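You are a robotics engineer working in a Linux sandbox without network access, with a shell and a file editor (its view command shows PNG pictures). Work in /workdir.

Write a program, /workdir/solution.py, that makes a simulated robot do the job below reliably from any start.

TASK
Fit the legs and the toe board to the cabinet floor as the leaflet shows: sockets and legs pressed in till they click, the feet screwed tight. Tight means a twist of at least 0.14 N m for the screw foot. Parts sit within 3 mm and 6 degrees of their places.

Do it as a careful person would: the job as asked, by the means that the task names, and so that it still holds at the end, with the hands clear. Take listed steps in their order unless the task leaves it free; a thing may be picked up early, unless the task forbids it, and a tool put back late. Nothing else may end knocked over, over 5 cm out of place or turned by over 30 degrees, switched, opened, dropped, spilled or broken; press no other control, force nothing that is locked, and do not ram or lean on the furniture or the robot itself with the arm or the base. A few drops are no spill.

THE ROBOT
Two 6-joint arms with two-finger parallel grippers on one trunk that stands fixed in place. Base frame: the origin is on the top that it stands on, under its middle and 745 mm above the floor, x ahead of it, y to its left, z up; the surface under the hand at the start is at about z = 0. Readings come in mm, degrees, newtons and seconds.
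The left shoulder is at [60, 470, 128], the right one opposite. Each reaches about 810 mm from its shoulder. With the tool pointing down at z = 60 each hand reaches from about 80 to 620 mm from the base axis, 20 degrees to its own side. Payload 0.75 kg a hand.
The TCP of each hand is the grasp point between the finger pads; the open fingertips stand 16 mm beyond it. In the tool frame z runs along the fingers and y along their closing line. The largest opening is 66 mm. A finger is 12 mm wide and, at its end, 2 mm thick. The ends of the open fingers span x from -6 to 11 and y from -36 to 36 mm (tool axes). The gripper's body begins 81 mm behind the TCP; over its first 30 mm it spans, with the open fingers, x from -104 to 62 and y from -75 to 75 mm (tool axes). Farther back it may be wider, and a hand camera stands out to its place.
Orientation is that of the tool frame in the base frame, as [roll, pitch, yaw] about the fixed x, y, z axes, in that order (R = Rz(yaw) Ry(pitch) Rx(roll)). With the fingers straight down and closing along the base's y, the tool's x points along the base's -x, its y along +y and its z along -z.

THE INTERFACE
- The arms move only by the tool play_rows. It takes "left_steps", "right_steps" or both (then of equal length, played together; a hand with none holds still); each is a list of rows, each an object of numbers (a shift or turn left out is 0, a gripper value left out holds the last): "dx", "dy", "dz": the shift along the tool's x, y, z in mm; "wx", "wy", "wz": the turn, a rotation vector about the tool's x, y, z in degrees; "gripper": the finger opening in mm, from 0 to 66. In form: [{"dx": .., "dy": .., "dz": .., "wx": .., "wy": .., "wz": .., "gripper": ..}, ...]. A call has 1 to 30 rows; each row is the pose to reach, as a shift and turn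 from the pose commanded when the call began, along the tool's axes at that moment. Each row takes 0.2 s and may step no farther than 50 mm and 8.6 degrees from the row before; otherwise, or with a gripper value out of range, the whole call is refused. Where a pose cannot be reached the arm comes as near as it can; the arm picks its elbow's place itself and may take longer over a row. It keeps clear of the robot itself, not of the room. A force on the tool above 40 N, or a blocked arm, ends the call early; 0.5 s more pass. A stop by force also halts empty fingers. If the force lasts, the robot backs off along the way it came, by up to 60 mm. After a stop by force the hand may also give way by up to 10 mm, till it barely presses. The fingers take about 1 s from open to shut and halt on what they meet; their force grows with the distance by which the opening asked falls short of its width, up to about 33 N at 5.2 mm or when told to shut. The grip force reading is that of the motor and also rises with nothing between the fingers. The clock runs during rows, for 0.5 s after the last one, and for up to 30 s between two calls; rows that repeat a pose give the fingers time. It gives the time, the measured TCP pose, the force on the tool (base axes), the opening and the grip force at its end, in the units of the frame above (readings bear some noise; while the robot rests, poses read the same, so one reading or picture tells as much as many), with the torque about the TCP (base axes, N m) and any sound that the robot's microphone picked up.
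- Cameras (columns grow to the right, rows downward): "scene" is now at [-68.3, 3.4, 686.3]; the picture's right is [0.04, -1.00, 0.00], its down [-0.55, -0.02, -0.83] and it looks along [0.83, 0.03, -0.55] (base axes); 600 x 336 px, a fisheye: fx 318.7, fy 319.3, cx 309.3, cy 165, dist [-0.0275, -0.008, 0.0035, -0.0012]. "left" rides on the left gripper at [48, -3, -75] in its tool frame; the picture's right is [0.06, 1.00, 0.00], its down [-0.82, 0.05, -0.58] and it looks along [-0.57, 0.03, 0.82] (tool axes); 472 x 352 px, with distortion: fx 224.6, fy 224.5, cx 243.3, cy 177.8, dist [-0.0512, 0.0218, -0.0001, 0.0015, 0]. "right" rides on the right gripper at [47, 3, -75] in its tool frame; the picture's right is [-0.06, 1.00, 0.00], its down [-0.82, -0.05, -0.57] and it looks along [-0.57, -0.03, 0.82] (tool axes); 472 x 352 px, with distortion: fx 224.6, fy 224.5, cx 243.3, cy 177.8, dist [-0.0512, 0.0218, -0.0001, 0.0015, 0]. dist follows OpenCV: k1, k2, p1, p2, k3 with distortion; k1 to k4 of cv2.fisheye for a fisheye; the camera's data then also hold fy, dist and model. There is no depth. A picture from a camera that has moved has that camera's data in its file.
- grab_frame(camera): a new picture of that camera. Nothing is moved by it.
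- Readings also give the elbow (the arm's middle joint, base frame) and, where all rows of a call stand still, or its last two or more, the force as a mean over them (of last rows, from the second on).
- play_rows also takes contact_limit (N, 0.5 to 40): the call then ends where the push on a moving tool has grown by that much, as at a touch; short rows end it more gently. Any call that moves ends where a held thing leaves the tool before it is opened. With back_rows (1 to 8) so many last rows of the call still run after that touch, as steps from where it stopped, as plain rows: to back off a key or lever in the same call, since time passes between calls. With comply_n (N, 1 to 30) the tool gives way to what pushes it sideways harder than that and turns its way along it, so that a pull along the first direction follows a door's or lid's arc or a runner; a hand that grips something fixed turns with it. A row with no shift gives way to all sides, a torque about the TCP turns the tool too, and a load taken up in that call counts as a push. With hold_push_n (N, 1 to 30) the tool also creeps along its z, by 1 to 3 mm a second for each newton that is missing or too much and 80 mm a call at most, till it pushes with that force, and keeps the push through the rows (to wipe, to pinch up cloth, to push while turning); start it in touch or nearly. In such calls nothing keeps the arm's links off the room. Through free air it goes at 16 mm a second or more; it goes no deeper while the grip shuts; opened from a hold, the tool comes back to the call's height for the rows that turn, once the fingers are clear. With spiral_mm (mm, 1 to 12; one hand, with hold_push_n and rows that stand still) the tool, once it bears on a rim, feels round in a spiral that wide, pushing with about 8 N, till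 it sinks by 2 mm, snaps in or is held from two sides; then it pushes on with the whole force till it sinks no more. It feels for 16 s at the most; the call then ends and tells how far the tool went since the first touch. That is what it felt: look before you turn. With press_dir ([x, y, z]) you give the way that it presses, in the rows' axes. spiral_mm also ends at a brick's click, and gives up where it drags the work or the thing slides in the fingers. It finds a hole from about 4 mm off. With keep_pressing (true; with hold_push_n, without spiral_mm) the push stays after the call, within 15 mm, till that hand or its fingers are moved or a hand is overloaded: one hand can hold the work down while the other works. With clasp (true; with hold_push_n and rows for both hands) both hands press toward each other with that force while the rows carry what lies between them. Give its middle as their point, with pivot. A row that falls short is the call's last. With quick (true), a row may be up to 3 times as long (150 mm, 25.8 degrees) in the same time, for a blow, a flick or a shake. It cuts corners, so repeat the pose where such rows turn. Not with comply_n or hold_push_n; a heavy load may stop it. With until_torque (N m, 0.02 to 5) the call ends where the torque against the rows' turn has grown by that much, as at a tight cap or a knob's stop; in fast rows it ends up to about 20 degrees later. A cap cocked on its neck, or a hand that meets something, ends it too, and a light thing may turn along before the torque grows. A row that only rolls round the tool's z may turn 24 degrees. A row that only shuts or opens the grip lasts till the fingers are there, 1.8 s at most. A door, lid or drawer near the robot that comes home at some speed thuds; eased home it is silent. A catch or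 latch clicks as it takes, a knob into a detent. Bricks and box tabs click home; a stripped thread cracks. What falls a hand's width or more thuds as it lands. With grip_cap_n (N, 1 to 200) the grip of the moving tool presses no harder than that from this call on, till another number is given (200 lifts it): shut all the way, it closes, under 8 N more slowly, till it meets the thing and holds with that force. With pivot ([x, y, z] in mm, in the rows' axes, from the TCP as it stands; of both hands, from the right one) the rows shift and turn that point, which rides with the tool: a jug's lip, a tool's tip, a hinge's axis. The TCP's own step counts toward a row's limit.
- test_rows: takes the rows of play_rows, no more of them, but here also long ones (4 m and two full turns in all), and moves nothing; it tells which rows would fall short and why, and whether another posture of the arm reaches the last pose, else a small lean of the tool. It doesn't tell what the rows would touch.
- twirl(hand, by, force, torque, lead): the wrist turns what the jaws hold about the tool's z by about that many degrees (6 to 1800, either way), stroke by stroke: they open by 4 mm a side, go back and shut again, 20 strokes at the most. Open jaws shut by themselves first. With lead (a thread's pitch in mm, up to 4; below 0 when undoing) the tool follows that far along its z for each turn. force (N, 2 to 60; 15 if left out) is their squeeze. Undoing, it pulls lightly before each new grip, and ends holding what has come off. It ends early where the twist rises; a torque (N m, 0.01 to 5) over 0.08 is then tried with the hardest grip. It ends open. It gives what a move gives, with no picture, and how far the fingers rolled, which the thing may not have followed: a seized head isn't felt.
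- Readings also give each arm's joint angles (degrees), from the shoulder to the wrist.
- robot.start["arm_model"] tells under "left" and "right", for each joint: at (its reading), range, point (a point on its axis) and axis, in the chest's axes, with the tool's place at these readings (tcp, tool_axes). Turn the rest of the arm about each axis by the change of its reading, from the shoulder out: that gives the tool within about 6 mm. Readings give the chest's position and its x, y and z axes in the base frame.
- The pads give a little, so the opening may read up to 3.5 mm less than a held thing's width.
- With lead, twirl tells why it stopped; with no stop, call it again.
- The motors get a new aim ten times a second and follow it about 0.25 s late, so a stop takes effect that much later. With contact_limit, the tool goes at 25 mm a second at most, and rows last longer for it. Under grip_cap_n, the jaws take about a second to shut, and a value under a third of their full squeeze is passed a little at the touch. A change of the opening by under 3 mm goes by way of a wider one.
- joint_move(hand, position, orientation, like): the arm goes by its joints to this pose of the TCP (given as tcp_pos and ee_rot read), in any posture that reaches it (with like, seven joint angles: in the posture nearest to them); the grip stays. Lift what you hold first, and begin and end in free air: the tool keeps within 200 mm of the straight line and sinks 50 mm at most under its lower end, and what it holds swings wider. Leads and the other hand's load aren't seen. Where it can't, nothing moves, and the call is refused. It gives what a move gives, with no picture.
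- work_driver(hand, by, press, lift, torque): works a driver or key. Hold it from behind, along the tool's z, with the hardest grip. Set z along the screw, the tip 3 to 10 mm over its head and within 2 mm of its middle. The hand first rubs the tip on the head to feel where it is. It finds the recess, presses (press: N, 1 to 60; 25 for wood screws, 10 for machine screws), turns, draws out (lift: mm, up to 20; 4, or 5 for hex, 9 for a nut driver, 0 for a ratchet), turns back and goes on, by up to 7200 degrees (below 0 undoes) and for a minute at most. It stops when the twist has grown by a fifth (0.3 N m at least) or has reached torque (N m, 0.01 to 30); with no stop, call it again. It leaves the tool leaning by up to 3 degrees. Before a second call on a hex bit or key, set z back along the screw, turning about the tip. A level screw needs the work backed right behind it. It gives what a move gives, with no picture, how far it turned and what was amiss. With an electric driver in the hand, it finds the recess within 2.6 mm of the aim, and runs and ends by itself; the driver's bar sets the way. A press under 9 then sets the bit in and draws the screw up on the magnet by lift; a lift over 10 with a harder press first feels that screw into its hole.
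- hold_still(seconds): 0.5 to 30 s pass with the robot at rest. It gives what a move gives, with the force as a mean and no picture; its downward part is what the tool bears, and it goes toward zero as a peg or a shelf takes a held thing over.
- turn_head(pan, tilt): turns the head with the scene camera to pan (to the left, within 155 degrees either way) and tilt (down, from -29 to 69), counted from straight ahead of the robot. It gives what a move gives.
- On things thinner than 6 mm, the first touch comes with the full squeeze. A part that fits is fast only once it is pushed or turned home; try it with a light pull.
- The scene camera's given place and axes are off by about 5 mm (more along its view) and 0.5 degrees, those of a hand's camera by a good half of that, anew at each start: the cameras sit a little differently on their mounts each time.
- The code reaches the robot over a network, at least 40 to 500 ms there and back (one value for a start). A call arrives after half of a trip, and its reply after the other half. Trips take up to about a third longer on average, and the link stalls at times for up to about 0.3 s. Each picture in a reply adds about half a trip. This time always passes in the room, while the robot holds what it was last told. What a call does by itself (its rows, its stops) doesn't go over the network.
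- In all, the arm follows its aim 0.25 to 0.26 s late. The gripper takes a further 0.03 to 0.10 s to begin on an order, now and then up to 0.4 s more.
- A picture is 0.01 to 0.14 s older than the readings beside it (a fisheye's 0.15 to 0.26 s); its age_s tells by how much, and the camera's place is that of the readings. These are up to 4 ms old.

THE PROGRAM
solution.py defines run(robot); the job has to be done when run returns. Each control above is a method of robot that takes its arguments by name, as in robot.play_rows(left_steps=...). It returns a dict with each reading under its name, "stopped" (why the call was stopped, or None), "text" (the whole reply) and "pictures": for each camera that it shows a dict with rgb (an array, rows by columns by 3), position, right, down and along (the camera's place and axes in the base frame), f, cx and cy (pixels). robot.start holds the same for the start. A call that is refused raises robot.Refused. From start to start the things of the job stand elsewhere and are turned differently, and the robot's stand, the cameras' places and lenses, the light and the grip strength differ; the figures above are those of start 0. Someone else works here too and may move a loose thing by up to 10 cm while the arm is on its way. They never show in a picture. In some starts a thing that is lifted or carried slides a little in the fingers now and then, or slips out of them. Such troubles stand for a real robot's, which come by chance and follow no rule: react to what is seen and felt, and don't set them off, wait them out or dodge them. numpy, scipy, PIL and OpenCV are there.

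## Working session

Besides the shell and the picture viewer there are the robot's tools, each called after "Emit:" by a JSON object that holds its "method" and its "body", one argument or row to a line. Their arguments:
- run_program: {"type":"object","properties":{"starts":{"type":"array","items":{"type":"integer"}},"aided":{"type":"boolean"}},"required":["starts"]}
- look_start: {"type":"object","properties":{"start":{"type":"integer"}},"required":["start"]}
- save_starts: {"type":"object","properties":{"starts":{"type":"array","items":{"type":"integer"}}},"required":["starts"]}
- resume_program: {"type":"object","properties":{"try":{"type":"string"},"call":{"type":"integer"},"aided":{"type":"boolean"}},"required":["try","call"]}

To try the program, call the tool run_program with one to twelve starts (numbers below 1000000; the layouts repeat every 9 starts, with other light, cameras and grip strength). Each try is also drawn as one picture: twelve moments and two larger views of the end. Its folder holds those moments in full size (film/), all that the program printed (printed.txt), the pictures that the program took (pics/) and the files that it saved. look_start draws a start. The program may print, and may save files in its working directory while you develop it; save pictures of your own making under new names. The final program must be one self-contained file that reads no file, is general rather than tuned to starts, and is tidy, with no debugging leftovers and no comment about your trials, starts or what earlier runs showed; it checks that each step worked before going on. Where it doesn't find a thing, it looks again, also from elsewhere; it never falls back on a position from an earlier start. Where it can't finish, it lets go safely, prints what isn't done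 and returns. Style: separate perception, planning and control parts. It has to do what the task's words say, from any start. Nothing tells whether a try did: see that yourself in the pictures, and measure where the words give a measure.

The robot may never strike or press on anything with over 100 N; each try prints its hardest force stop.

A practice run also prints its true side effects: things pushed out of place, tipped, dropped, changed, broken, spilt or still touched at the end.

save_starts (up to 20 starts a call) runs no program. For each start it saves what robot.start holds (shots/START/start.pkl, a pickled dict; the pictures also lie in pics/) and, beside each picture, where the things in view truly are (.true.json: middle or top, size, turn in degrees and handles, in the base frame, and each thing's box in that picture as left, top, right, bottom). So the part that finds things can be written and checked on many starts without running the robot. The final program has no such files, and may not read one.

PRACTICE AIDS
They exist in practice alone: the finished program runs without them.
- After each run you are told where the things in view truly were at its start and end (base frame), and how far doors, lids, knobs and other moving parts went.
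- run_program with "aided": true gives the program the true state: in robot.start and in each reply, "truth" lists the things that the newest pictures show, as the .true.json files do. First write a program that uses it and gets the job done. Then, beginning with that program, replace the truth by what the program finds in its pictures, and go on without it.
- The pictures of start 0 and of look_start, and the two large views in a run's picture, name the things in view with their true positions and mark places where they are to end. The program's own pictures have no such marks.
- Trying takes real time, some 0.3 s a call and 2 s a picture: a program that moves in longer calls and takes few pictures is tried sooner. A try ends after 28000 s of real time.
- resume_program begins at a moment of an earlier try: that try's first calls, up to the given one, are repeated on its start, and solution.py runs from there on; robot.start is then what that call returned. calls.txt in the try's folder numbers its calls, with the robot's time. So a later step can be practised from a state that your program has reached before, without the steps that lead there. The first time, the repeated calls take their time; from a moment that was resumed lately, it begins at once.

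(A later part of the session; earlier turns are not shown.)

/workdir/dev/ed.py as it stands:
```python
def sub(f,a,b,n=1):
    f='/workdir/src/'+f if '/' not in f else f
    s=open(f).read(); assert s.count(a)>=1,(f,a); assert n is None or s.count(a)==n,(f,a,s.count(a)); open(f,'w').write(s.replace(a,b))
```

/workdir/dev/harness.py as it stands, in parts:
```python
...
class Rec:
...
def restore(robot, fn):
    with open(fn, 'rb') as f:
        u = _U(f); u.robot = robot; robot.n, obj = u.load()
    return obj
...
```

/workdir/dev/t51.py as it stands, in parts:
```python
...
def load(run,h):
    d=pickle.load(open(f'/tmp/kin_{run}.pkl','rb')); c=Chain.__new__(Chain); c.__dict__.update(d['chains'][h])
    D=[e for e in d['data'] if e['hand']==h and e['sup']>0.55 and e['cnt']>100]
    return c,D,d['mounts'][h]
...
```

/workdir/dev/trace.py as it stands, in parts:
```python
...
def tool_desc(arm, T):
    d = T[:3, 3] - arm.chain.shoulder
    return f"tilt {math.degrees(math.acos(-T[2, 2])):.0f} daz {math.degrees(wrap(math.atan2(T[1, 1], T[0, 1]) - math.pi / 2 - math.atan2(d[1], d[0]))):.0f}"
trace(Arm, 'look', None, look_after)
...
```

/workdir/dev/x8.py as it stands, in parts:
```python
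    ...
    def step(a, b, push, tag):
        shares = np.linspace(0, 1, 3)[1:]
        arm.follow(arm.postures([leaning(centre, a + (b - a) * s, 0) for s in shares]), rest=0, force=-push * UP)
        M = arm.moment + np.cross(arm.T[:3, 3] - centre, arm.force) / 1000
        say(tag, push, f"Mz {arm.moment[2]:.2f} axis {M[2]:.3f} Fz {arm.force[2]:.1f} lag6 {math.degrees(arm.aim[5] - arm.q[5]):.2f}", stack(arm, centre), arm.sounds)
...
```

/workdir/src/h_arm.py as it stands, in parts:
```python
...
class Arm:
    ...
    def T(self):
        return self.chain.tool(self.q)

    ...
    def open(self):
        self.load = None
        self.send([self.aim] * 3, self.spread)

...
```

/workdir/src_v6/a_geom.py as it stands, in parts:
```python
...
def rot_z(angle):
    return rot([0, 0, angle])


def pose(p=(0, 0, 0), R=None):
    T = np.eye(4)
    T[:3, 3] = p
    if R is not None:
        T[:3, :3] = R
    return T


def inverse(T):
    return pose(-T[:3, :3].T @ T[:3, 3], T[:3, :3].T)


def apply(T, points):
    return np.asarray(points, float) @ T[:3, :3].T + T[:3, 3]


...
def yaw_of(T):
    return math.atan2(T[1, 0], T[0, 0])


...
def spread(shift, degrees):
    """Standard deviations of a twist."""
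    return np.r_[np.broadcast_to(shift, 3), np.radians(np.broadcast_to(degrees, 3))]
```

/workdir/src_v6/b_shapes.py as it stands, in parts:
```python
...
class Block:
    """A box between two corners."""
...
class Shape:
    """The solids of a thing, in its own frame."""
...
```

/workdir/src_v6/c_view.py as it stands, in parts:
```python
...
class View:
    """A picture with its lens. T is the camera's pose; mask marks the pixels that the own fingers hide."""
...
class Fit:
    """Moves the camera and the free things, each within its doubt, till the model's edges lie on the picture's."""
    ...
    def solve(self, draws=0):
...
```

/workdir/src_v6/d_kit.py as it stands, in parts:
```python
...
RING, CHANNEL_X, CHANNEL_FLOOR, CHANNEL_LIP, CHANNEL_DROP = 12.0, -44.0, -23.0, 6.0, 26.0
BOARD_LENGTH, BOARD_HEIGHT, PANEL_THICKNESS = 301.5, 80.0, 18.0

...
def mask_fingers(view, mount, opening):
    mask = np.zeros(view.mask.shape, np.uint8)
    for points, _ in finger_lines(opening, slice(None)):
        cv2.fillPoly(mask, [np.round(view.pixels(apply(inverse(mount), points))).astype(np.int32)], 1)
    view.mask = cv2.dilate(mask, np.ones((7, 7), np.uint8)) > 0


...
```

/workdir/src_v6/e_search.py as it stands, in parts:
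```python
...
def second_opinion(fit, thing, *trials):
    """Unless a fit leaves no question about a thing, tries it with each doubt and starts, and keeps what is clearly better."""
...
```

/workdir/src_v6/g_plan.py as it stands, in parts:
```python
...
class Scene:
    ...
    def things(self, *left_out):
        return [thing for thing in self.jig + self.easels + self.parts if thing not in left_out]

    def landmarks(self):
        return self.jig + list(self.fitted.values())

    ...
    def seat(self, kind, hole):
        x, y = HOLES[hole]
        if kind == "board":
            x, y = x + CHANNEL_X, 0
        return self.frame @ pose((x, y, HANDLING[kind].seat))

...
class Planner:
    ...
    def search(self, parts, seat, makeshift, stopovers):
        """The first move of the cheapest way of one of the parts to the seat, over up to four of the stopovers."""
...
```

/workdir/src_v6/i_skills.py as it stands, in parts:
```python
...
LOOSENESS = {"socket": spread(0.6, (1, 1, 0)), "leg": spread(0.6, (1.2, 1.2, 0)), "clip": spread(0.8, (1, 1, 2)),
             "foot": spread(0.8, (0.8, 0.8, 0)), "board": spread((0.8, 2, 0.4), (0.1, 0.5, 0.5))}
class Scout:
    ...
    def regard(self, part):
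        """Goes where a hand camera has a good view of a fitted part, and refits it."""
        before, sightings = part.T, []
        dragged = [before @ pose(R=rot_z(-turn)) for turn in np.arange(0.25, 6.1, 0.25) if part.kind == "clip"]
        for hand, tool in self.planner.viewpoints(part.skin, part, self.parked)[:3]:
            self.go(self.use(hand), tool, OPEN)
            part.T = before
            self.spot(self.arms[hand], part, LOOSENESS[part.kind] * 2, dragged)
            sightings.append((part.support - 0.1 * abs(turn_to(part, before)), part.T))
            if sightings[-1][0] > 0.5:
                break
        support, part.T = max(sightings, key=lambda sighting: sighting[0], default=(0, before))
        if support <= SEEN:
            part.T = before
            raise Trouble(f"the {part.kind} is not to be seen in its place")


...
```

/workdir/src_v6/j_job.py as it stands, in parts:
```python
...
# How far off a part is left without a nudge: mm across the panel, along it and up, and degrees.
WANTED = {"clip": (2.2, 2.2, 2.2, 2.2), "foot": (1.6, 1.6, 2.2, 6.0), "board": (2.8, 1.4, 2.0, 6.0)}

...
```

```bash
cd /workdir; for r in runs/029_start* runs/028_start* runs/021_start*; do echo "${r: -3}: $(awk '/ fit ==== foot 3/{f=1} /screw/{if(f)exit} f' $r/trace.txt | grep -E "take_hold (left|right)|put_in|put_down|!!|second op" | sed -E 's/^ *[0-9]+ +[0-9]+ +//; s/take_hold (.).* cost ([0-9.]+) .*tilt ([0-9]+) daz (-?[0-9]+).*/take \1 \2 t\3 /; s/put_in .*tilt ([0-9]+).*/in t\1/; s/put_down .*tilt ([0-9]+).*/down t\1/; s/second opinion foot \[[^]]*\] lean (\[[^]]*\]).*/2nd \1/; s/!! put_in Trouble the left arm/!!/' | cut -c1-40 | tr '\n' '|')"; done; awk '/ fit ==== foot 3/{f=1} /screw/{if(f)exit} f' runs/029_start786/trace.txt | cut -c1-220 | head -24
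```

```text
780: take l 5.7 t30 |down t30|take r 1.5 t42 |in t42|
781: take l 3.1 t54 |in t54|
782: take l 4.1 t66 |in t66|2nd [-6.6  7.9]|!! cannot reach [605. -31. 125.]|down t57|take r 3.4 t42 |in t42|
783: take l 3.2 t54 |in t54|
784: take l 3.0 t54 |in t54|
785: take l 3.2 t60 |in t60|2nd [-0.4 -0.1]|
786: take l 3.2 t60 |in t60|2nd [-6.9  4.3]|!! cannot reach [593. -30. 143.]|down t52|2nd [-0.2 -0.9]|take l 2.5 t54 |in t54|
787: take l 3.2 t60 |in t60|
788: take l 2.8 t54 |in t54|
789: take l 5.7 t30 |down t30|take r 1.4 t42 |in t42|
790: take l 3.3 t60 |in t60|
798: take l 5.7 t30 |down t30|take r 1.5 t42 |in t42|
768: take l 3.3 t60 |in t60|
769: take l 3.3 t60 |in t60|
770: take l 2.9 t54 |in t54|
771: take l 5.5 t24 |down t24|take r 1.4 t42 |in t42|
772: take l 3.3 t54 |in t54|
773: take l 4.4 t66 |in t66|2nd [-0.9  1.9]|
774: 
775: 
776: take l 3.3 t60 |in t60|
777: take l 3.3 t60 |in t60|
778: 
779: 
729: take l 3.1 t54 |in t54|
730: take l 3.0 t54 |in t54|
731: take l 3.2 t60 |in t60|
732: take l 3.1 t54 |in t54|
733: take l 3.2 t60 |in t60|
734: take l 2.7 t54 |in t54|
735: take l 5.7 t30 |down t30|take r 1.4 t42 |in t42|
736: take l 3.1 t54 |in t54|
737: take l 3.7 t66 |in t66|
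738: take l 3.3 t60 |in t60|
739: take l 3.0 t54 |in t54|
744: take l 5.7 t30 |down t30|take r 1.4 t42 |in t42|
 260   442  fit ==== foot 3
 260   442   take_hold left cost 3.2 foot [403.7 357.3  34. ] lean [0. 0.] tilt 60 daz 39 pad [0. 0. 8.] op 64
 263   452    look> l [ 0.4  0.6  0.2  0.   0.  -0. ] sup 0.69/195 foot [403.1 357.3  34.4] lean [-0. -0.] 0.71/114 
 265   455    settle> [ 0.2 -0.5 -0.4]
 266   457   take_hold> w 45.1 miss [-0.7  0.  -1.1]
 267   458   put_in [605. -35. 113.] tilt 60 daz 13
 269   463    look> l [-0.1  0.1 -0.2  0.   0.  -0. ] sup 0.70/184 foot [607.  -33.9 138.3] lean [-0.7  0.6] 0.51/59  | leg [604.9 -34.5  33.1] lean [ 0.2 -0.9] 0.60/66 
 269   463      second opinion foot [603.3 -32.2 139.7] lean [-6.9  4.3] 0.64 
 270   466    settle> [-0.7  0.3 -1.2]
 271   468    bear> 2 miss [-0.7  0.1  6.6] z 121.6 F [ 12.  -14.5   3.8] w 45.0 []
 273   470    settle> [-0.1  0.7 -0.4]
 274   472    bear> 2 miss [-1.4  0.6 10.8] z 125.8 F [-8.8  9.8 -2.9] w 45.1 []
 277   474    look> l [ 0.2 -0.1  0.3 -0.  -0.  -0. ] sup 0.69/226 foot [603.  -34.5 133.3] lean [-0.2 -0.5] 0.52/60  | leg [604.9 -34.5  33.1] lean [ 0.5 -1.2] 0.51/81 
 282   480    settle> [-0.7 -0.9 -2.3]
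 283   481    bear> 2 miss [-1.3  0.6  5.5] z 120.4 F [ 10.3 -12.8   2.1] w 45.0 []
 283   481   !! put_in Trouble the left arm cannot reach [593. -30. 143.]
 283   481 free_hand left foot [604.2 -35.3 120.4] lean [-0.1  0. ] w 45.0
 284   483  put_down [515.  20.  49.] z-axis [0. 0. 1.] tilt 52 daz -35
 286   487   look> l [ 0.7 -0.1 -0.5 -0.   0.   0. ] sup 0.66/206 foot [516.3  21.   56.2] lean [-0.4  0.8] 0.45/41 
 286   487     second opinion foot [515.9  22.6  57.1] lean [-0.2 -0.9] 0.54 
 288   491   bear> 1.0 miss [ 0.5 -2.   4.7] z 52.6 F [-2.8  1.5  8. ] w 44.9 []
 289   492   bear> 3.0 miss [ 0.5 -2.1  5.6] z 52.5 F [-0.8  1.3 12.2] w 44.9 []
 293   497   look> l [ 0.1  0.4 -0.2 -0.1 -0.1 -0. ] sup 0.86/447 foot [517.6  13.8  49. ] lean [-0.  0.] 0.82/110 
 298   506   find> ['easel [176.  -11.7   0.1] lean [ 0. -0.] yaw -1.1 z1.00 sup 0.80']
```

```bash
cd /workdir/dev; export OMP_NUM_THREADS=1 OPENBLAS_NUM_THREADS=1; sed -i 's/math.acos(-T\[2, 2\])/math.acos(min(1, -T[2, 2]))/g' trace.py; grep -n "def second_opinion" -A22 ../src/e_search.py; cat > t87.py <<'E'
exec(open('lib.py').read())
truth={780:(0,0),781:(-.5,0),782:(1,0),783:(-.5,0),784:(.5,-2),785:(1,-3),787:(.5,-3),788:(0,-1),789:(0,-1),790:(0,-2),798:(1,-1)}
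start=pickle.load(open('/workdir/shots/0/start.pkl','rb'))
E=[]
for s,tr in truth.items():
    run=f'../runs/029_start{s}'
    log=pickle.load(open(run+'/log.pkl','rb'))
    job=restore(Rec(type('R',(),{'start':start,'Refused':Exception})()),sorted(glob.glob(run+'/state_*'),key=lambda f:int(f.split('_')[-1][:-4]))[-1]); sc=job.scene
    pics={l[0]:l[3]['pictures'] for l in log if l[1]=='grab_frame'}
    S=[l for l in log if l[1]=='state']; n,_,_,st=S[-1]; prev=[T for k,T in S[-2][3]['W'] if k=='board'][0]
    b=sc.fitted['board',0]; F=sc.frame; seat=sc.seat('board',0); o=''; e=[]
    for L,mode in ((301.5,0),(301.5,1),(301.5,2),(301.5,3),(303,2),(300,2)):
        b.shape=Shape(Block((-6,-L/2,0),(6,L/2,80),'white')); b.doubt=LOOSENESS['board']*(1 if mode==3 else 2)
        b.T=prev if mode==0 else pose(prev[:3,3] if mode==1 else (*prev[:2,3],seat[2,3]),rot_z(yaw_of(prev)))
        before=b.T
        v=View(pics[n][st['hand']]); v.T=st['cam'].copy(); mask_fingers(v,st['mount'],st['opening'])
        fit=Fit(v,sc.things(),np.diag(spread(0.7,0.2)**2),[b],sc.landmarks()+[b],st['tool'][:3,3]).solve(1500)
        second_opinion(fit,b,(2.5*b.doubt,[before]))
        m=apply(inverse(F)@b.T,(0,0,40))-[-89+tr[0],tr[1],43]; e.append(m[1])
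        o+=f' | {m.round(1)} {b.support:.2f}'
    print(s,o); E.append(e)
print(np.mean(E,0),np.std(E,0))
E
python3 t87.py
```

```text
95:def second_opinion(fit, thing, *trials):
96-    """Unless a fit leaves no question about a thing, tries it with each doubt and starts, and keeps what is clearly better."""
97-    thing.support = fit.support(thing)
98-    for doubt, starts in trials:
99-        if thing.support < 0.8:
100-            other = Thing(thing.kind, thing.shape, thing.T, doubt)
101-            refit(fit.view, [known for known in fit.things if known is not thing], other, starts)
102-            if other.support > thing.support + 0.08:
103-                thing.T, thing.support = other.T, other.support
104-
105-
106-def unsettle(view, things, part):
107-    """Tries whether a part that was taken to rest flat lies higher or lower, or is propped up on something."""
108-    fit, sight = Fit(view, things, wanted=[part]).solve(), unit(part.middle - view.T[:3, 3])
109-    slant = 0 if part.kind == "leg" and on_end(part.kind, part.T) else 8
110-    levels = [shifted(part.T, depth * sight) for depth in (-40, -30, -20, -10, 10, 20)]
111-    propped = [shifted(turned(part.T, rot(math.radians(share * slant) * axis), part.middle), -3 * share * sight)
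112-               for share in (1, 2.5) for axis in (AHEAD, LEFT, -AHEAD, -LEFT)]
113-    second_opinion(fit, part, (spread(4, slant / 2), levels), (spread(4, slant), propped))
114-
115-
116-def tones(rgb):
117-    """Warmth and lightness of colours, each in units of what the light may change."""
780  | [-0.8  0.3 -0.8] 0.82 | [-0.8 -0.6 -0.8] 0.82 | [-1.  -0.6 -0.3] 0.83 | [-1.  -0.5 -0.4] 0.83 | [-1.  -0.2 -0.4] 0.80 | [-1.3 -0.5 -0. ] 0.82
781  | [-1.1  1.2 -0.8] 0.80 | [-1.1 -0.2 -0.8] 0.79 | [-1.2 -0.3 -0.6] 0.79 | [-1.2 -0.2 -0.7] 0.79 | [-1.8  2.1  0.2] 0.75 | [-1.5 -0.2 -0.3] 0.79
782  | [-1.7  0.3 -0.8] 0.65 | [-1.7 -1.  -0.7] 0.64 | [-2.  -1.  -0.1] 0.67 | [-2.  -1.  -0.2] 0.66 | [-1.8 -1.  -0.4] 0.64 | [-2.3 -1.   0.2] 0.65
783  | [-0.6  1.1 -0.9] 0.88 | [-0.6  0.2 -0.9] 0.88 | [-0.8  0.3 -0.6] 0.88 | [-0.9  0.4 -0.3] 0.88 | [-1.1  1.9 -0.2] 0.85 | [-1.   0.2 -0.3] 0.87
784  | [-0.5  1.5 -0.4] 0.85 | [-0.5  0.8 -0.4] 0.84 | [-0.6  0.8 -0.3] 0.84 | [-0.6  0.8 -0.1] 0.84 | [-0.3  0.8 -0.6] 0.84 | [-0.8  0.7 -0.1] 0.85
785  | [-1.   2.4 -0.5] 0.88 | [-1.   1.1 -0.5] 0.90 | [-1.   1.2 -0.4] 0.90 | [-1.1  1.3 -0.2] 0.90 | [-0.8  1.2 -0.7] 0.89 | [-1.3  1.2 -0.1] 0.90
787  | [-0.6  2.1 -0.7] 0.57 | [-0.7  0.4 -0.7] 0.56 | [-0.9  0.5 -0.2] 0.57 | [-1.   0.3 -0.2] 0.58 | [-0.7  0.5 -0.5] 0.56 | [-1.2  0.4  0.1] 0.57
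788  | [-1.3  1.6 -0.7] 0.84 | [-1.3  0.3 -0.7] 0.84 | [-1.3  0.3 -0.6] 0.84 | [-1.4  0.2 -0.3] 0.84 | [-1.6 -1.  -0.3] 0.81 | [-1.6  0.3 -0.2] 0.84
789  | [-1.3  1.5 -0.7] 0.60 | [-1.3  0.7 -0.7] 0.61 | [-1.5  0.7 -0.2] 0.62 | [-1.6  0.7 -0.3] 0.63 | [-1.3  0.8 -0.5] 0.59 | [-1.9  0.7  0.1] 0.61
790  | [-0.7  1.4 -1.7] 0.76 | [-0.7  0.9 -1.7] 0.75 | [-1.4  0.5 -0.4] 0.77 | [-1.4  0.5 -0.4] 0.77 | [-1.3  0.4 -0.4] 0.74 | [-1.7  0.6 -0.1] 0.76
798  | [-0.9  1.6 -1.7] 0.70 | [-1.  -0.2 -1.6] 0.69 | [-1.7 -0.5 -0.2] 0.71 | [-1.5 -0.3 -0.1] 0.73 | [-1.6 -0.9 -0.3] 0.67 | [-2.  -0.4  0.1] 0.70
[1.34 0.22 0.17 0.2  0.42 0.18] [0.62 0.63 0.64 0.64 1.04 0.61]
```

```bash
cd /workdir; for s in 789 783; do awk '/tighten ==== foot 3/{f=1} /tighten ==== foot 1/{f=0} f' runs/029_start$s/trace.txt | awk '/spin>/{f=1} f' | cut -c1-170; done; grep -A12 "fit ==== leg 3" runs/029_start789/trace.txt | cut -c1-150 | grep -E "take_hold |put_"
```

```text
 424   844   spin> miss [0.7 0.9 1.1] []
 429   855    wrench> miss [ 1.7  0.9 -6.4] F [3.4 4.3 3.5] M [ 0.04  0.09 -0.05] tw -0.06
 430   858   wrench> [36, 41] grip 0 twist -0.06 miss [-0.6 -1.5 -7.5] []
 431   861    wrench> miss [ 1.2 -2.5 -6.6] F [-6.6 -7.8 -0.3] M [ 0.2  -0.06  0.1 ] tw 0.12
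 432   864   wrench> [36, 41] grip 0 twist 0.12 miss [-0.6 -1.9 -5. ] []
 433   866    settle> [ 0.2 -0.6 -0.1]
 435   871    wrench> miss [-0.3  0.9 -1.7] F [ 7.9  8.4 20.8] M [-0.05  0.34  0.08] tw 0.06
 438   877   wrench> [36, 41] grip 1 twist 0.06 miss [-1.7 -1.7 -3.3] []
 441   882    settle> [-0.3 -0.1  1.5]
 443   887    wrench> miss [-0.3  0.8 -0. ] F [-2.4 -1.2 17.9] M [ 0.05 -0.01  0.19] tw 0.19
 446   893   wrench> [36, 41] grip 1 twist 0.19 miss [ 1.2 -0.   1.9] []
 446   893    settle> [ 1.2 -0.   1.9]
 448   898    wrench> miss [1.4 1.6 0.7] F [ 2.   2.9 18.8] M [0.01 0.25 0.2 ] tw 0.19
 451   904   wrench> [36, 41] grip 1 twist 0.19 miss [-0.8  0.6 -4.7] []
 452   906    settle> [ 1.1 -0.2  1. ]
 454   911    wrench> miss [ 0.3  1.1 -0.3] F [ 2.5  3.3 19. ] M [-0.09  0.31  0.17] tw 0.16
 457   918   wrench> [36, 41] grip 1 twist 0.16 miss [-1.2 -0.7 -4.5] []
 460   922    settle> [-0.3  0.8  1.9]
 462   928    wrench> miss [-0.5  1.2  0.2] F [ 5.3  5.  18.7] M [-0.02  0.25  0.15] tw 0.14
 465   934   wrench> [36, 41] grip 1 twist 0.14 miss [-1.2 -0.7 -2.5] []
 467   936   look> r [-0.3 -0.6 -0.2 -0.   0.  -0. ] sup 0.87/232 foot [606.5 -34.  103.8] lean [0.2 0.2] 0.82/95 
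 467   936 tighten> ok
 367   853   spin> miss [ 0.4 -0.  -0.4] []
 372   866    wrench> miss [ 2.4 -1.2  4.7] F [-11.4 -11.   -2.4] M [ 0.15 -0.19  0.13] tw 0.17
 373   870   wrench> [40, 45] grip 0 twist 0.17 miss [-0.5 -2.5 -3.7] []
 374   873    wrench> miss [ 1.  -3.5 -6.2] F [-4.7 -4.2  1.2] M [-0.07  0.17 -0.08] tw -0.07
 375   876   wrench> [40, 45] grip 0 twist -0.07 miss [ 0.6 -1.7 -3.9] []
 377   880    settle> [ 1.  -0.9 -2.4]
 379   886    wrench> miss [ 0.5  0.5 -3.8] F [-2.2 -3.3 19.4] M [ 0.06 -0.06  0.3 ] tw 0.31
 382   893   wrench> [40, 45] grip 1 twist 0.31 miss [ 0.9 -0.1 -3.8] []
 383   895    settle> [ 0.7  1.1 -1.1]
 385   901    wrench> miss [ 1.9  1.7 -0.2] F [-5.7 -6.1 16.8] M [ 0.06 -0.04  0.24] tw 0.26
 388   908   wrench> [40, 45] grip 1 twist 0.26 miss [-0.1 -1.3 -3.9] []
 389   910    settle> [1.8 0.4 1.8]
 391   916    wrench> miss [1.6 0.9 0.1] F [ 2.4  1.8 19.3] M [-0.15  0.24  0.1 ] tw 0.09
 394   923   wrench> [40, 45] grip 1 twist 0.09 miss [-0.2 -0.  -1.2] []
 394   923    settle> [-0.2 -0.  -1.2]
 396   928    wrench> miss [-0.1  0.4 -3.2] F [-5.6 -4.4 14.8] M [ 0.28 -0.04  0.29] tw 0.30
 399   935   wrench> [40, 45] grip 1 twist 0.30 miss [-0.3 -0.6 -2.9] []
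 400   937    settle> [ 0.5  0.1 -0.3]
 402   943    wrench> miss [ 0.5  0.8 -1.2] F [-2.4 -2.7 18.1] M [ 0.17 -0.02  0.31] tw 0.32
 405   950   wrench> [40, 45] grip 1 twist 0.32 miss [ 0.3  0.1 -1.9] []
 407   952   look> r [-0.2 -0.2  0.2 -0.  -0.   0. ] sup 0.79/257 foot [605.8 -34.2 104.1] lean [0.1 0.2] 0.78/97 
 407   952 tighten> ok
 132   238  take_hold left cost 4.8 leg [559.7 279.4  12. ] lean [ 0. -0.] tilt 24 daz -10 pad [ 0.  0. 45.] op 54
 139   255  put_down [460. 105.  30.] z-axis [0. 0. 1.] tilt 24 daz 2
 147   269  take_hold right cost 1.0 leg [460.7 104.8  30. ] lean [-0.  0.] tilt 42 daz -5 pad [ 0. -0. 45.] op 54
```

```bash
cd /workdir; for r in runs/*; do [ -f $r/trace.txt ] || continue; grep -A1 -E '!!.*(left the tool|slipped out)' $r/trace.txt | grep -E '!!|free_hand' | sed -E 's/the held thing left the tool.*//' | cut -c1-130 | paste - - | sed "s|^|${r:5} |" ; done | cut -c1-260; echo; for r in runs/*; do [ -f $r/trace.txt ] && echo "$(grep -cE 'take_hold (left|right)' $r/trace.txt) $(grep -cE 'put_in \[431' $r/trace.txt)"; done | awk '{a+=$1;b+=$2} END{print a,b}'; grep -l "not to be seen at" runs/*/trace.txt | wc -l
```

```text
017_start276  248   448  !! put_in Trouble the left arm stopped in row 7 (left hand): 	 248   448 free_hand left clip [476.1 121.1 159.2] lean [10.   5.9] yaw 2.8 w 0.0
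017_start291   48    96 !! fit Trouble the left arm stopped in row 5 (left hand): 	  48    96 free_hand left socket [461.8  38.   71.9] lean [-0.1  0. ] w 0.0
017_start326   97   174  !! put_down Trouble the left arm stopped in row 8 (left hand): 	  97   174 free_hand left foot [432.1 279.7 123.5] lean [25.5  4.3] w 0.0
017_start326  219   410  !! put_in Trouble the left arm stopped in row 8 (left hand): 	 219   410 free_hand left foot [610.5 314.  161.6] lean [-6.9  2. ] w 0.0
021_start730  224   384  !! put_down Trouble the right arm stopped in row 3 (right hand): 	 224   384 free_hand right clip [ 456.9 -149.5   90. ] lean [-1.4 -1.6] yaw 0.1 w 0.0
029_start787   85   163  !! put_in Trouble the left arm stopped in row 8 (left hand): 	  85   163 free_hand left socket [475.2 173.7  54. ] lean [-0.1 -0. ] w 0.0
029_start787  101   198 !! fit Trouble the left arm stopped in row 5 (left hand): 	 101   198 free_hand left socket [463.7 123.3  73.7] lean [-0.3  0.1] w 0.0
029_start787  288   533 !! fit Trouble the right arm stopped in row 4 (right hand): 	 288   533 free_hand right clip [ 456.2 -233.8   68.1] lean [ 0.1 -0.3] yaw 0.2 w 0.0

1071 24
6
```

```bash
cd /workdir/dev; python3 - <<'E'
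from ed import sub
sub('d_kit.py','BOARD_LENGTH, BOARD_HEIGHT, PANEL_THICKNESS = 301.5,','BOARD_LENGTH, BOARD_HEIGHT, PANEL_THICKNESS = 301.0,')
sub('i_skills.py','''        """Goes where a hand camera has a good view of a fitted part, and refits it."""
        before, sightings = part.T, []
''','''        """Goes where a hand camera has a good view of a fitted part, and refits it, starting from upright."""
        before, sightings = pose(part.p, rot_z(yaw_of(part.T))), []
''')
sub('j_job.py','"board": (2.8, 1.4, 2.0, 6.0)','"board": (2.8, 1.1, 2.0, 6.0)')
E
cd ..; cat src/a_geom.py; sed -n 1,46p src/g_plan.py; sed -n 78,139p src/g_plan.py
```

```text
import contextlib
import itertools
import math
import typing

import cv2
import numpy as np
from scipy.spatial.transform import Rotation

# ======================================================================================
# Geometry (mm and radians unless a name says degrees; poses are 4 x 4 matrices)
# ======================================================================================

AHEAD, LEFT, UP = np.eye(3)


class Trouble(Exception):
    """A step did not go as planned."""


def unit(v):
    v = np.asarray(v, float)
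    return v / np.maximum(np.linalg.norm(v, axis=-1, keepdims=True), 1e-12)


def rot(v):
    return cv2.Rodrigues(np.asarray(v, float).reshape(3))[0]


def rot_log(R):
    return Rotation.from_matrix(R).as_rotvec()


def rot_z(angle):
    return rot([0, 0, angle])


def pose(p=(0, 0, 0), R=None):
    T = np.eye(4)
    T[:3, 3] = p
    if R is not None:
        T[:3, :3] = R
    return T


def inverse(T):
    return pose(-T[:3, :3].T @ T[:3, 3], T[:3, :3].T)


def apply(T, points):
    return np.asarray(points, float) @ T[:3, :3].T + T[:3, 3]


def shifted(T, shift):
    return pose(T[:3, 3] + shift, T[:3, :3])


def turned(T, R, about):
    """The pose T turned by R about a point."""
    return pose(about + R @ (T[:3, 3] - about), R @ T[:3, :3])


def nudged(T, twist):
    """The pose T shifted by twist[:3] and turned about its own origin by twist[3:]."""
    return pose(T[:3, 3] + twist[:3], rot(twist[3:]) @ T[:3, :3])


def gap(A, B):
    """The twist that takes B to A."""
    return np.r_[A[:3, 3] - B[:3, 3], rot_log(A[:3, :3] @ B[:3, :3].T)]


def yaw_of(T):
    return math.atan2(T[1, 0], T[0, 0])


def lean_of(T):
    return math.acos(min(1.0, T[2, 2]))


def wrap(angle, period=2 * math.pi):
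    return (angle + period / 2) % period - period / 2


def swing(a, b):
    """The shortest turn that takes direction a to direction b."""
    axis = np.cross(unit(a), unit(b))
    return rot(unit(axis) * math.atan2(np.linalg.norm(axis), unit(a) @ unit(b)))


def spread(shift, degrees):
    """Standard deviations of a twist."""
    return np.r_[np.broadcast_to(shift, 3), np.radians(np.broadcast_to(degrees, 3))]




# ======================================================================================
# Planning: what goes where, how to hold it, and which way to move
# ======================================================================================

PAD = np.array([3.5, 0, 10.0])  # the middle of the finger pads, in tool axes
DOWNWARD = np.diag([-1.0, 1, -1])
OPEN = 66.0
# Balls along the upper arm, its knee and the forearm: (link, share of its length, radius).
LINK_BALLS = ([(0, share, 16) for share in np.arange(0.25, 0.9, 0.05)] + [(1, 0, 35), (1, 1, 35)]
              + [(2, share, 35) for share in np.arange(1, 8) / 7])
# Sections of a finger: z, least and greatest x, least and greatest y from its pad, and the radius of the balls there.
SECTIONS = [(16, -1.5, 8.4, 0, 2, -3), (4, -6, 11, 1, 7, 0), (-8, -10, 13, 2.5, 12, 0), (-21, -15, 16, 4, 18, 0),
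            (-40, -22, 26, 6, 30, 0), (-60, -29, 26, 7, 36, 0)]
# Balls that outline the shut hand: middle in tool axes, radius, and the share of the opening by which they move along y.
HAND_BALLS = np.array([(x, side * y, z, radius, side / 2) for z, back, front, inner, outer, radius in SECTIONS
                       for x in (back, front) for y in (inner, outer) for side in (1, -1)]
                      + [(x, y, -81, 2, 0) for x in np.linspace(-104, 62, 6) for y in np.linspace(-75, 75, 5)]
                      + [(x, y, -111, 2, 0) for x in (-104, 62) for y in (-75, 0, 75)]
                      + [(50, 0, -77, 15, 0), (0, 0, -145, 45, 0)])


class Grasp(typing.NamedTuple):
    T: np.ndarray   # the tool's pose in the part's frame
    opening: float  # of the fingers as they go round the part


class Handling(typing.NamedTuple):
    pinch: float    # height of the pads over the part's origin
    opening: float  # of the fingers that go round it
    rise: float     # how far the hand goes straight up from a grasp
    slide: float    # how far the part may have slid down in the fingers
    seat: float     # height of the origin over the panel when it is put in
    entry: float    # how much higher it is when it first touches
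    tip: float      # height over the origin of what touches first
    host: str       # what it goes into


HANDLING = {
    "socket": Handling(15.5, OPEN, 32, 12, 0, PEG, -PEG, "panel"),
    "leg": Handling(45, 54, 42, 26, SOCKET_FLOOR, SOCKET_HEIGHT - SOCKET_FLOOR, 0, "socket"),
    "clip": Handling(9, 62, 30, 12, SOCKET_HEIGHT, 46, 0, "leg"),
    "foot": Handling(7.5, 64, 34, 12, 83, 8, -STEM, "leg"),
    "board": Handling(62, 40, 40, 18, SOCKET_HEIGHT + CHANNEL_FLOOR, CHANNEL_LIP - CHANNEL_FLOOR, 0, "clip"),
}
    def free(self):
        """The loose parts that are not half in a seat either."""
        return [part for part in self.loose()
                if not any(half_in(part, seat) for kind, seat in self.vacancies() if kind == part.kind)]

    def missing(self):
        lacking = {kind: len(holes) - sum(part.kind == kind for part in self.parts) for kind, holes in PLACES.items()}
        return {kind: count for kind, count in lacking.items() if count > 0}

    def admit(self, part):
        """Takes in a part that was found, if one of its kind is missing and its place is not taken."""
        if part.kind in self.missing() and all(np.linalg.norm(part.middle - other.middle) > 20 for other in self.loose()):
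            self.parts.append(part)

    def forget(self, part):
        self.parts, self.trace = [other for other in self.parts if other is not part], part.middle
        self.fitted = {place: other for place, other in self.fitted.items() if other is not part}

    def hosts(self, kind, hole):
        """The parts that a part goes into or over; None for those that are not in yet."""
        holes = NEAR_HOLES if kind == "board" else [hole]
        return [self.fitted.get((HANDLING[kind].host, hole)) for hole in holes if kind != "socket"]

    def seat(self, kind, hole):
        x, y = HOLES[hole]
        if kind == "board":
            x, y = x + CHANNEL_X, 0
        return self.frame @ pose((x, y, HANDLING[kind].seat))

    def vacancies(self):
        """Kinds and poses of the seats that are ready to take a part."""
        return [(kind, self.seat(kind, hole)) for kind, holes in PLACES.items() for hole in holes
                if (kind, hole) not in self.fitted and all(self.hosts(kind, hole))]

    def work_area(self):
        corners = apply(self.frame, [(*xy, 0) for xy in itertools.product(*zip(*WORK_AREA))])[:, :2]
        return corners.min(0), corners.max(0)

    def hiding_places(self):
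        """Points all over the work area, beginning where a part was last lost."""
        grid = np.array(list(itertools.product(*(np.arange(a + 70, b, 150) for a, b in zip(*self.work_area())))))
        near = self.frame[:2, 3] if self.trace is None else self.trace[:2]
        grid = np.vstack([near, grid[np.argsort(np.linalg.norm(grid - near, axis=1))]])
        return list(np.c_[grid, np.full(len(grid), self.frame[2, 3])])


def half_in(part, seat):
    """Whether a part has entered a seat, however far."""
    x, y, z = apply(inverse(seat), part.p)
    return math.hypot(x, y / 8 if part.kind == "board" else y) < 7 and z < HANDLING[part.kind].entry - 2 and lean_of(part.T) < 0.3


def settled(kind, T):
    """The pose in which a part comes to rest that is let go at T."""
    return T @ TIPPING[kind] if kind in TIPPING and T[2, 2] > 0.99 else T


def turn_to(part, seat):
    """The least turn about the vertical that sets a part the way of its seat."""
    return 0.0 if part.kind in ROUND else wrap(yaw_of(seat) - yaw_of(part.T), 2 * math.pi / len(twins(part.kind)))
```

```bash
cd /workdir; export OMP_NUM_THREADS=1 OPENBLAS_NUM_THREADS=1; cat src/*.py > /tmp/final.py; python3 - <<'E'
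import ast,re,collections
src=open('/tmp/final.py').read(); tree=ast.parse(src)
words=collections.Counter(re.findall(r'[A-Za-z_]\w*',src))
defs=[]
for n in ast.walk(tree):
    if isinstance(n,(ast.FunctionDef,ast.ClassDef)): defs.append(n.name)
    if isinstance(n,ast.Attribute) and isinstance(n.ctx,ast.Store): defs.append(n.attr)
for n in tree.body:
    if isinstance(n,ast.Assign):
        defs+=[m.id for t in n.targets for m in ast.walk(t) if isinstance(m,ast.Name)]
print('once',[d for d in defs if words[d]<2])
for f in ast.walk(tree):
    if isinstance(f,ast.FunctionDef):
        st={m.id for m in ast.walk(f) if isinstance(m,ast.Name) and isinstance(m.ctx,ast.Store)}|{a.arg for a in f.args.args}
        ld={m.id for m in ast.walk(f) if isinstance(m,ast.Name) and isinstance(m.ctx,ast.Load)}
        u=st-ld-{'_','self'}
        if u: print(f.name,u)
print(max(map(len,src.splitlines())),len(src.splitlines()),sum(len(l)>130 for l in src.splitlines()))
print([l for l in src.splitlines() if re.search(r'\b(trial|start \d|run \d|earlier|debug|truth|open\(|print\()',l)])
E
grep -n "#" /tmp/final.py | grep -v "====" | cut -c1-175
```

```text
once []
135 2210 5
['    before, others, trials = thing.T, [other for other in things if other is not thing], []', '        trials.append(((fit.matched - SEEN).sum(), fit.support(), thing.T))', '    _, thing.support, T = max(trials, key=lambda trial: trial[0])', 'def second_opinion(fit, thing, *trials):', '    for doubt, starts in trials:', '            trials = []', '                trials += zip(self.rate(kind, U[:3, :3], places)[0], (pose(p, U[:3, :3]) for p in places))', '            T = max(trials, key=lambda trial: trial[0])[1]', '        trials = [Thing(kind, shape, U, resting_doubt(kind, T, max(4, shape.reach / 7))) for U in (T, *starts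)]', '        for thing in trials[1:]:', '        return max(trials, key=self.merit)', '    def open(self):', '        arm.open()', '            arm.open()', '            arm.open()', '            arm.open()', '                print(f"trouble: {trouble}")', '        print("not done: " + "; ".join(faults) if faults else "done: sockets, legs, clips, feet and toe board are fitted")']
11:# Geometry (mm and radians unless a name says degrees; poses are 4 x 4 matrices)
97:# Perception: solids that can be drawn and matched against pictures
285:# Perception: pictures, and fitting poses to the edges in them
288:VIVID = 2.0 * np.eye(3) - 1.0 / 3  # counts hue double against brightness, which shade changes more
515:# Perception: the shapes of the kit, of its jig and of the fingers
523:# The origin of a part lies on its axis, in the face that it rests on once it is fitted.
543:# The panel's origin is the middle of its top; its -x side bears the blue label.
564:# One finger as the hand camera sees it, in tool axes with y counted from the pad. Its first four sides are true edges.
611:# Perception: finding the panel, and parts whose place is not known
615:SEEN, SURE = 0.3, 0.5  # the share of its edges that a thing must show where it is expected, and anywhere else
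617:# How a part can rest on a flat top, as (pitch, roll) in degrees; it is supplied in the first way.
626:# The turns from the jig's axes, in degrees, that are tried for things that are not round. The easel faces the jig.
628:# What holds a part upright in the jig, and the height of the part's origin over its top.
862:# Planning: an arm's kinematics, as read and as the hand camera shows them to be
866:LEVER = np.array([1, 1, 1, 200, 200, 200.0])  # weighs turns against shifts
981:# Planning: what goes where, how to hold it, and which way to move
984:PAD = np.array([3.5, 0, 10.0])  # the middle of the finger pads, in tool axes
987:# Balls along the upper arm, its knee and the forearm: (link, share of its length, radius).
990:# Sections of a finger: z, least and greatest x, least and greatest y from its pad, and the radius of the balls there.
993:# Balls that outline the shut hand: middle in tool axes, radius, and the share of the opening by which they move along y.
1002:    T: np.ndarray   # the tool's pose in the part's frame
1003:    opening: float  # of the fingers as they go round the part
1007:    pinch: float    # height of the pads over the part's origin
1008:    opening: float  # of the fingers that go round it
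1009:    rise: float     # how far the hand goes straight up from a grasp
1010:    slide: float    # how far the part may have slid down in the fingers
1011:    seat: float     # height of the origin over the panel when it is put in
1012:    entry: float    # how much higher it is when it first touches
1013:    tip: float      # height over the origin of what touches first
1014:    host: str       # what it goes into
1025:SHORT_STROKE = np.radians(np.linspace(7, -25, 9))  # azimuths of a tightening hand, from the line of its arm
1028:WORK_AREA = ((-260, -560), (210, 530))  # round the panel, in its axes
1029:# Where a part may be set down, in the panel's axes: to change hands, and to be turned over.
1032:# A clip that is stood on its channel tips over onto its ring.
1161:    if kind == "socket":  # by its wall, by its flange, and over the height of its wall
1166:    if kind == "foot":  # by its head, by its stem, and over the height of its head
1169:    if kind == "clip":  # by its ring, over the height of its ring, and across or along its channel
1238:    REGRASP = 3.0    # the cost of setting a part down on the way
1239:    MAKESHIFT = 0.7  # that of a grasp that is not firm
1428:# Control: one arm
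1431:EMPTY = 4.0  # shut fingers that read less hold nothing
1440:    SAG = np.radians([0.22, 0.2, 0.22, 0.9, 0.45, 5.0])  # per N m
1442:    PLAY_UNDER_LOAD = np.radians([0, 0.1, 0.08, 0, 0, 0])  # per N m
1443:    AT_EASE = np.array([0.5, 0.85, 0.5, 0.5, 0.5, 0.5])    # headings that leave the shoulder ready to sink, so that it cannot pull
1642:# Control: moving about and looking
1659:    # ----- free moves -----
1685:    # ----- looking with the head -----
1747:    # ----- looking with a hand -----
1832:# Control: carrying, putting in and screwing
1836:MOST_TRIM = 4.0                    # mm by which a pressing hand is steered sideways
1838:OVER_FOOT = 22.0                   # mm by which open fingers rise to be clear of a foot
1839:SPINNING, TIGHTENING = 4.0, 16.0   # N down on a foot; with the harder push its leg turns along only at 0.2 N m or more
1840:OVERTURN = np.radians([130, 260])  # the least and the most by which a foot is turned beyond its thread's expected end
1841:FELT = 0.06                        # N m; the joints' friction hides the rest of a tight foot's twist
1847:    # ----- taking and letting go -----
1930:    # ----- putting in -----
2033:    # ----- screwing -----
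2111:# The job, in the leaflet's order
2119:ALLOWED = (3.0, 6.0)  # mm and degrees that a part may be off its place
2120:# How far off a part is left without a nudge: mm across the panel, along it and up, and degrees.
```

```bash
cd /workdir/dev; export OMP_NUM_THREADS=1 OPENBLAS_NUM_THREADS=1; python3 - <<'E'
from ed import sub
sub('a_geom.py','import contextlib\n','''"""Fits the sockets, legs, toe clips, feet and toe board to the cabinet floor, in the leaflet's order.

Perception matches the edges of the kit's shapes against the pictures of the head and the hands.
Planning chooses hands, grasps and clear ways. Control moves the soft arms and checks each step.
"""
import contextlib
''')
sub('h_arm.py','''    AT_EASE = np.array([0.5, 0.85, 0.5, 0.5, 0.5, 0.5])    # headings that leave the shoulder ready to sink, so that it cannot pull''','''    AT_EASE = np.array([0.5, 0.85, 0.5, 0.5, 0.5, 0.5])  # headings with the shoulder ready to sink, so that the hand cannot pull''')
E
cd ..; cat src/*.py | awk 'length>130' ; ./mk.sh dev/x9.py; cd dev; time python3 mock.py /workdir/dev/x9.py 3 2>&1 | tail -3; cd ..; cat src/*.py > solution.py; python3 -c "import solution; print(solution.run)"; cp solution.py final_a.py
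```

```text
        self.skin = np.array(list(itertools.product(*(np.linspace(a, b, 2 + int((b - a) / 25)) for a, b in zip(self.low, self.high)))))
        middles = np.array([(self.shoulder + elbow) / 2, (2 * elbow + wrist) / 3, (elbow + 5 * wrist) / 6, T[:3, 3] - 115 * T[:3, 2]])
        """Builds up a push down and moves the joints as in path from where they are, with the shoulder bearing down all the way."""
        """Turns the foot by an angle and on, in short strokes, till its twist is felt twice running. Tells whether it was felt."""
done: sockets, legs, clips, feet and toe board are fitted
cpu 78 time 1849.6000000001645 calls 753
END [('so', 475, -36, 30), ('so', 604, 175, 30), ('so', 474, 175, 30), ('so', 604, -35, 30), ('le', 604, -35, 34), ('le', 474, 175, 34), ('le', 604, 175, 34), ('le', 475, -34, 34), ('fo', 605, -35, 105), ('fo', 474, 175, 105), ('fo', 604, 175, 105), ('fo', 474, -35, 104), ('cl', 475, 176, 56), ('cl', 475, -34, 56), ('bo', 431, 71, 33)]
<function run at 0x7f22df5100e0>
real	1m28.084s
user	1m16.823s
sys	0m1.094s
```

```bash
cd /workdir/dev; export OMP_NUM_THREADS=1 OPENBLAS_NUM_THREADS=1; python3 - <<'E'
from ed import sub
sub('b_shapes.py','''        self.skin = np.array(list(itertools.product(*(np.linspace(a, b, 2 + int((b - a) / 25)) for a, b in zip(self.low, self.high)))))''','''        steps = [np.linspace(a, b, 2 + int((b - a) / 25)) for a, b in zip(self.low, self.high)]
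        self.skin = np.array(list(itertools.product(*steps)))''')
sub('f_kin.py','''        middles = np.array([(self.shoulder + elbow) / 2, (2 * elbow + wrist) / 3, (elbow + 5 * wrist) / 6, T[:3, 3] - 115 * T[:3, 2]])''','''        hand = T[:3, 3] - 115 * T[:3, 2]
        middles = np.array([(self.shoulder + elbow) / 2, (2 * elbow + wrist) / 3, (elbow + 5 * wrist) / 6, hand])''')
sub('h_arm.py','''"""Builds up a push down and moves the joints as in path from where they are, with the shoulder bearing down all the way."""''','''"""Builds up a push down and moves the joints as in path from where they are, the shoulder bearing down throughout."""''')
sub('i_skills.py','''"""Turns the foot by an angle and on, in short strokes, till its twist is felt twice running. Tells whether it was felt."""''','''"""Turns the foot by an angle and on, in short strokes, till its twist is felt twice running. Tells whether it was."""''')
E
cd ..; grep -n -B8 -A8 "hand = T\[:3, 3\] - 115" src/f_kin.py; ./mk.sh dev/x9.py; cd dev; time python3 mock.py /workdir/dev/x9.py 5 2>&1 | tail -3
```

```text
104-        for _ in range(3):
105-            self.errors += gain @ gap(T, self.tool(q))
106-        self.cov -= gain @ (before - cov) @ gain.T
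107-
108-    def weight_torques(self, q):
109-        """About what gravity asks of each joint, in N m."""
110-        T, points, axes = self.links(q)
111-        elbow, wrist = points[2], points[4]
112:        hand = T[:3, 3] - 115 * T[:3, 2]
113-        middles = np.array([(self.shoulder + elbow) / 2, (2 * elbow + wrist) / 3, (elbow + 5 * wrist) / 6, hand])
114-        masses = np.array([0.58, 0.36, 0.29, 0.65]) * (np.array([2, 3, 4, 6]) > np.arange(6)[:, None])
115-        arms = (masses[..., None] * (middles - points[:, None])).sum(1)
116-        return dot(np.cross(arms, -9.81e-3 * UP), axes)
117-
118-
done: sockets, legs, clips, feet and toe board are fitted
cpu 79 time 1875.2000000001628 calls 783
END [('so', 475, -36, 30), ('so', 604, 175, 30), ('so', 474, 175, 30), ('so', 604, -35, 30), ('le', 605, -34, 34), ('le', 474, 175, 34), ('le', 604, 175, 34), ('le', 475, -34, 34), ('fo', 605, -35, 105), ('fo', 474, 175, 105), ('fo', 604, 175, 105), ('fo', 474, -35, 104), ('cl', 474, 175, 56), ('cl', 475, -34, 56), ('bo', 431, 70, 33)]
real	1m28.522s
user	1m17.676s
sys	0m1.106s
```

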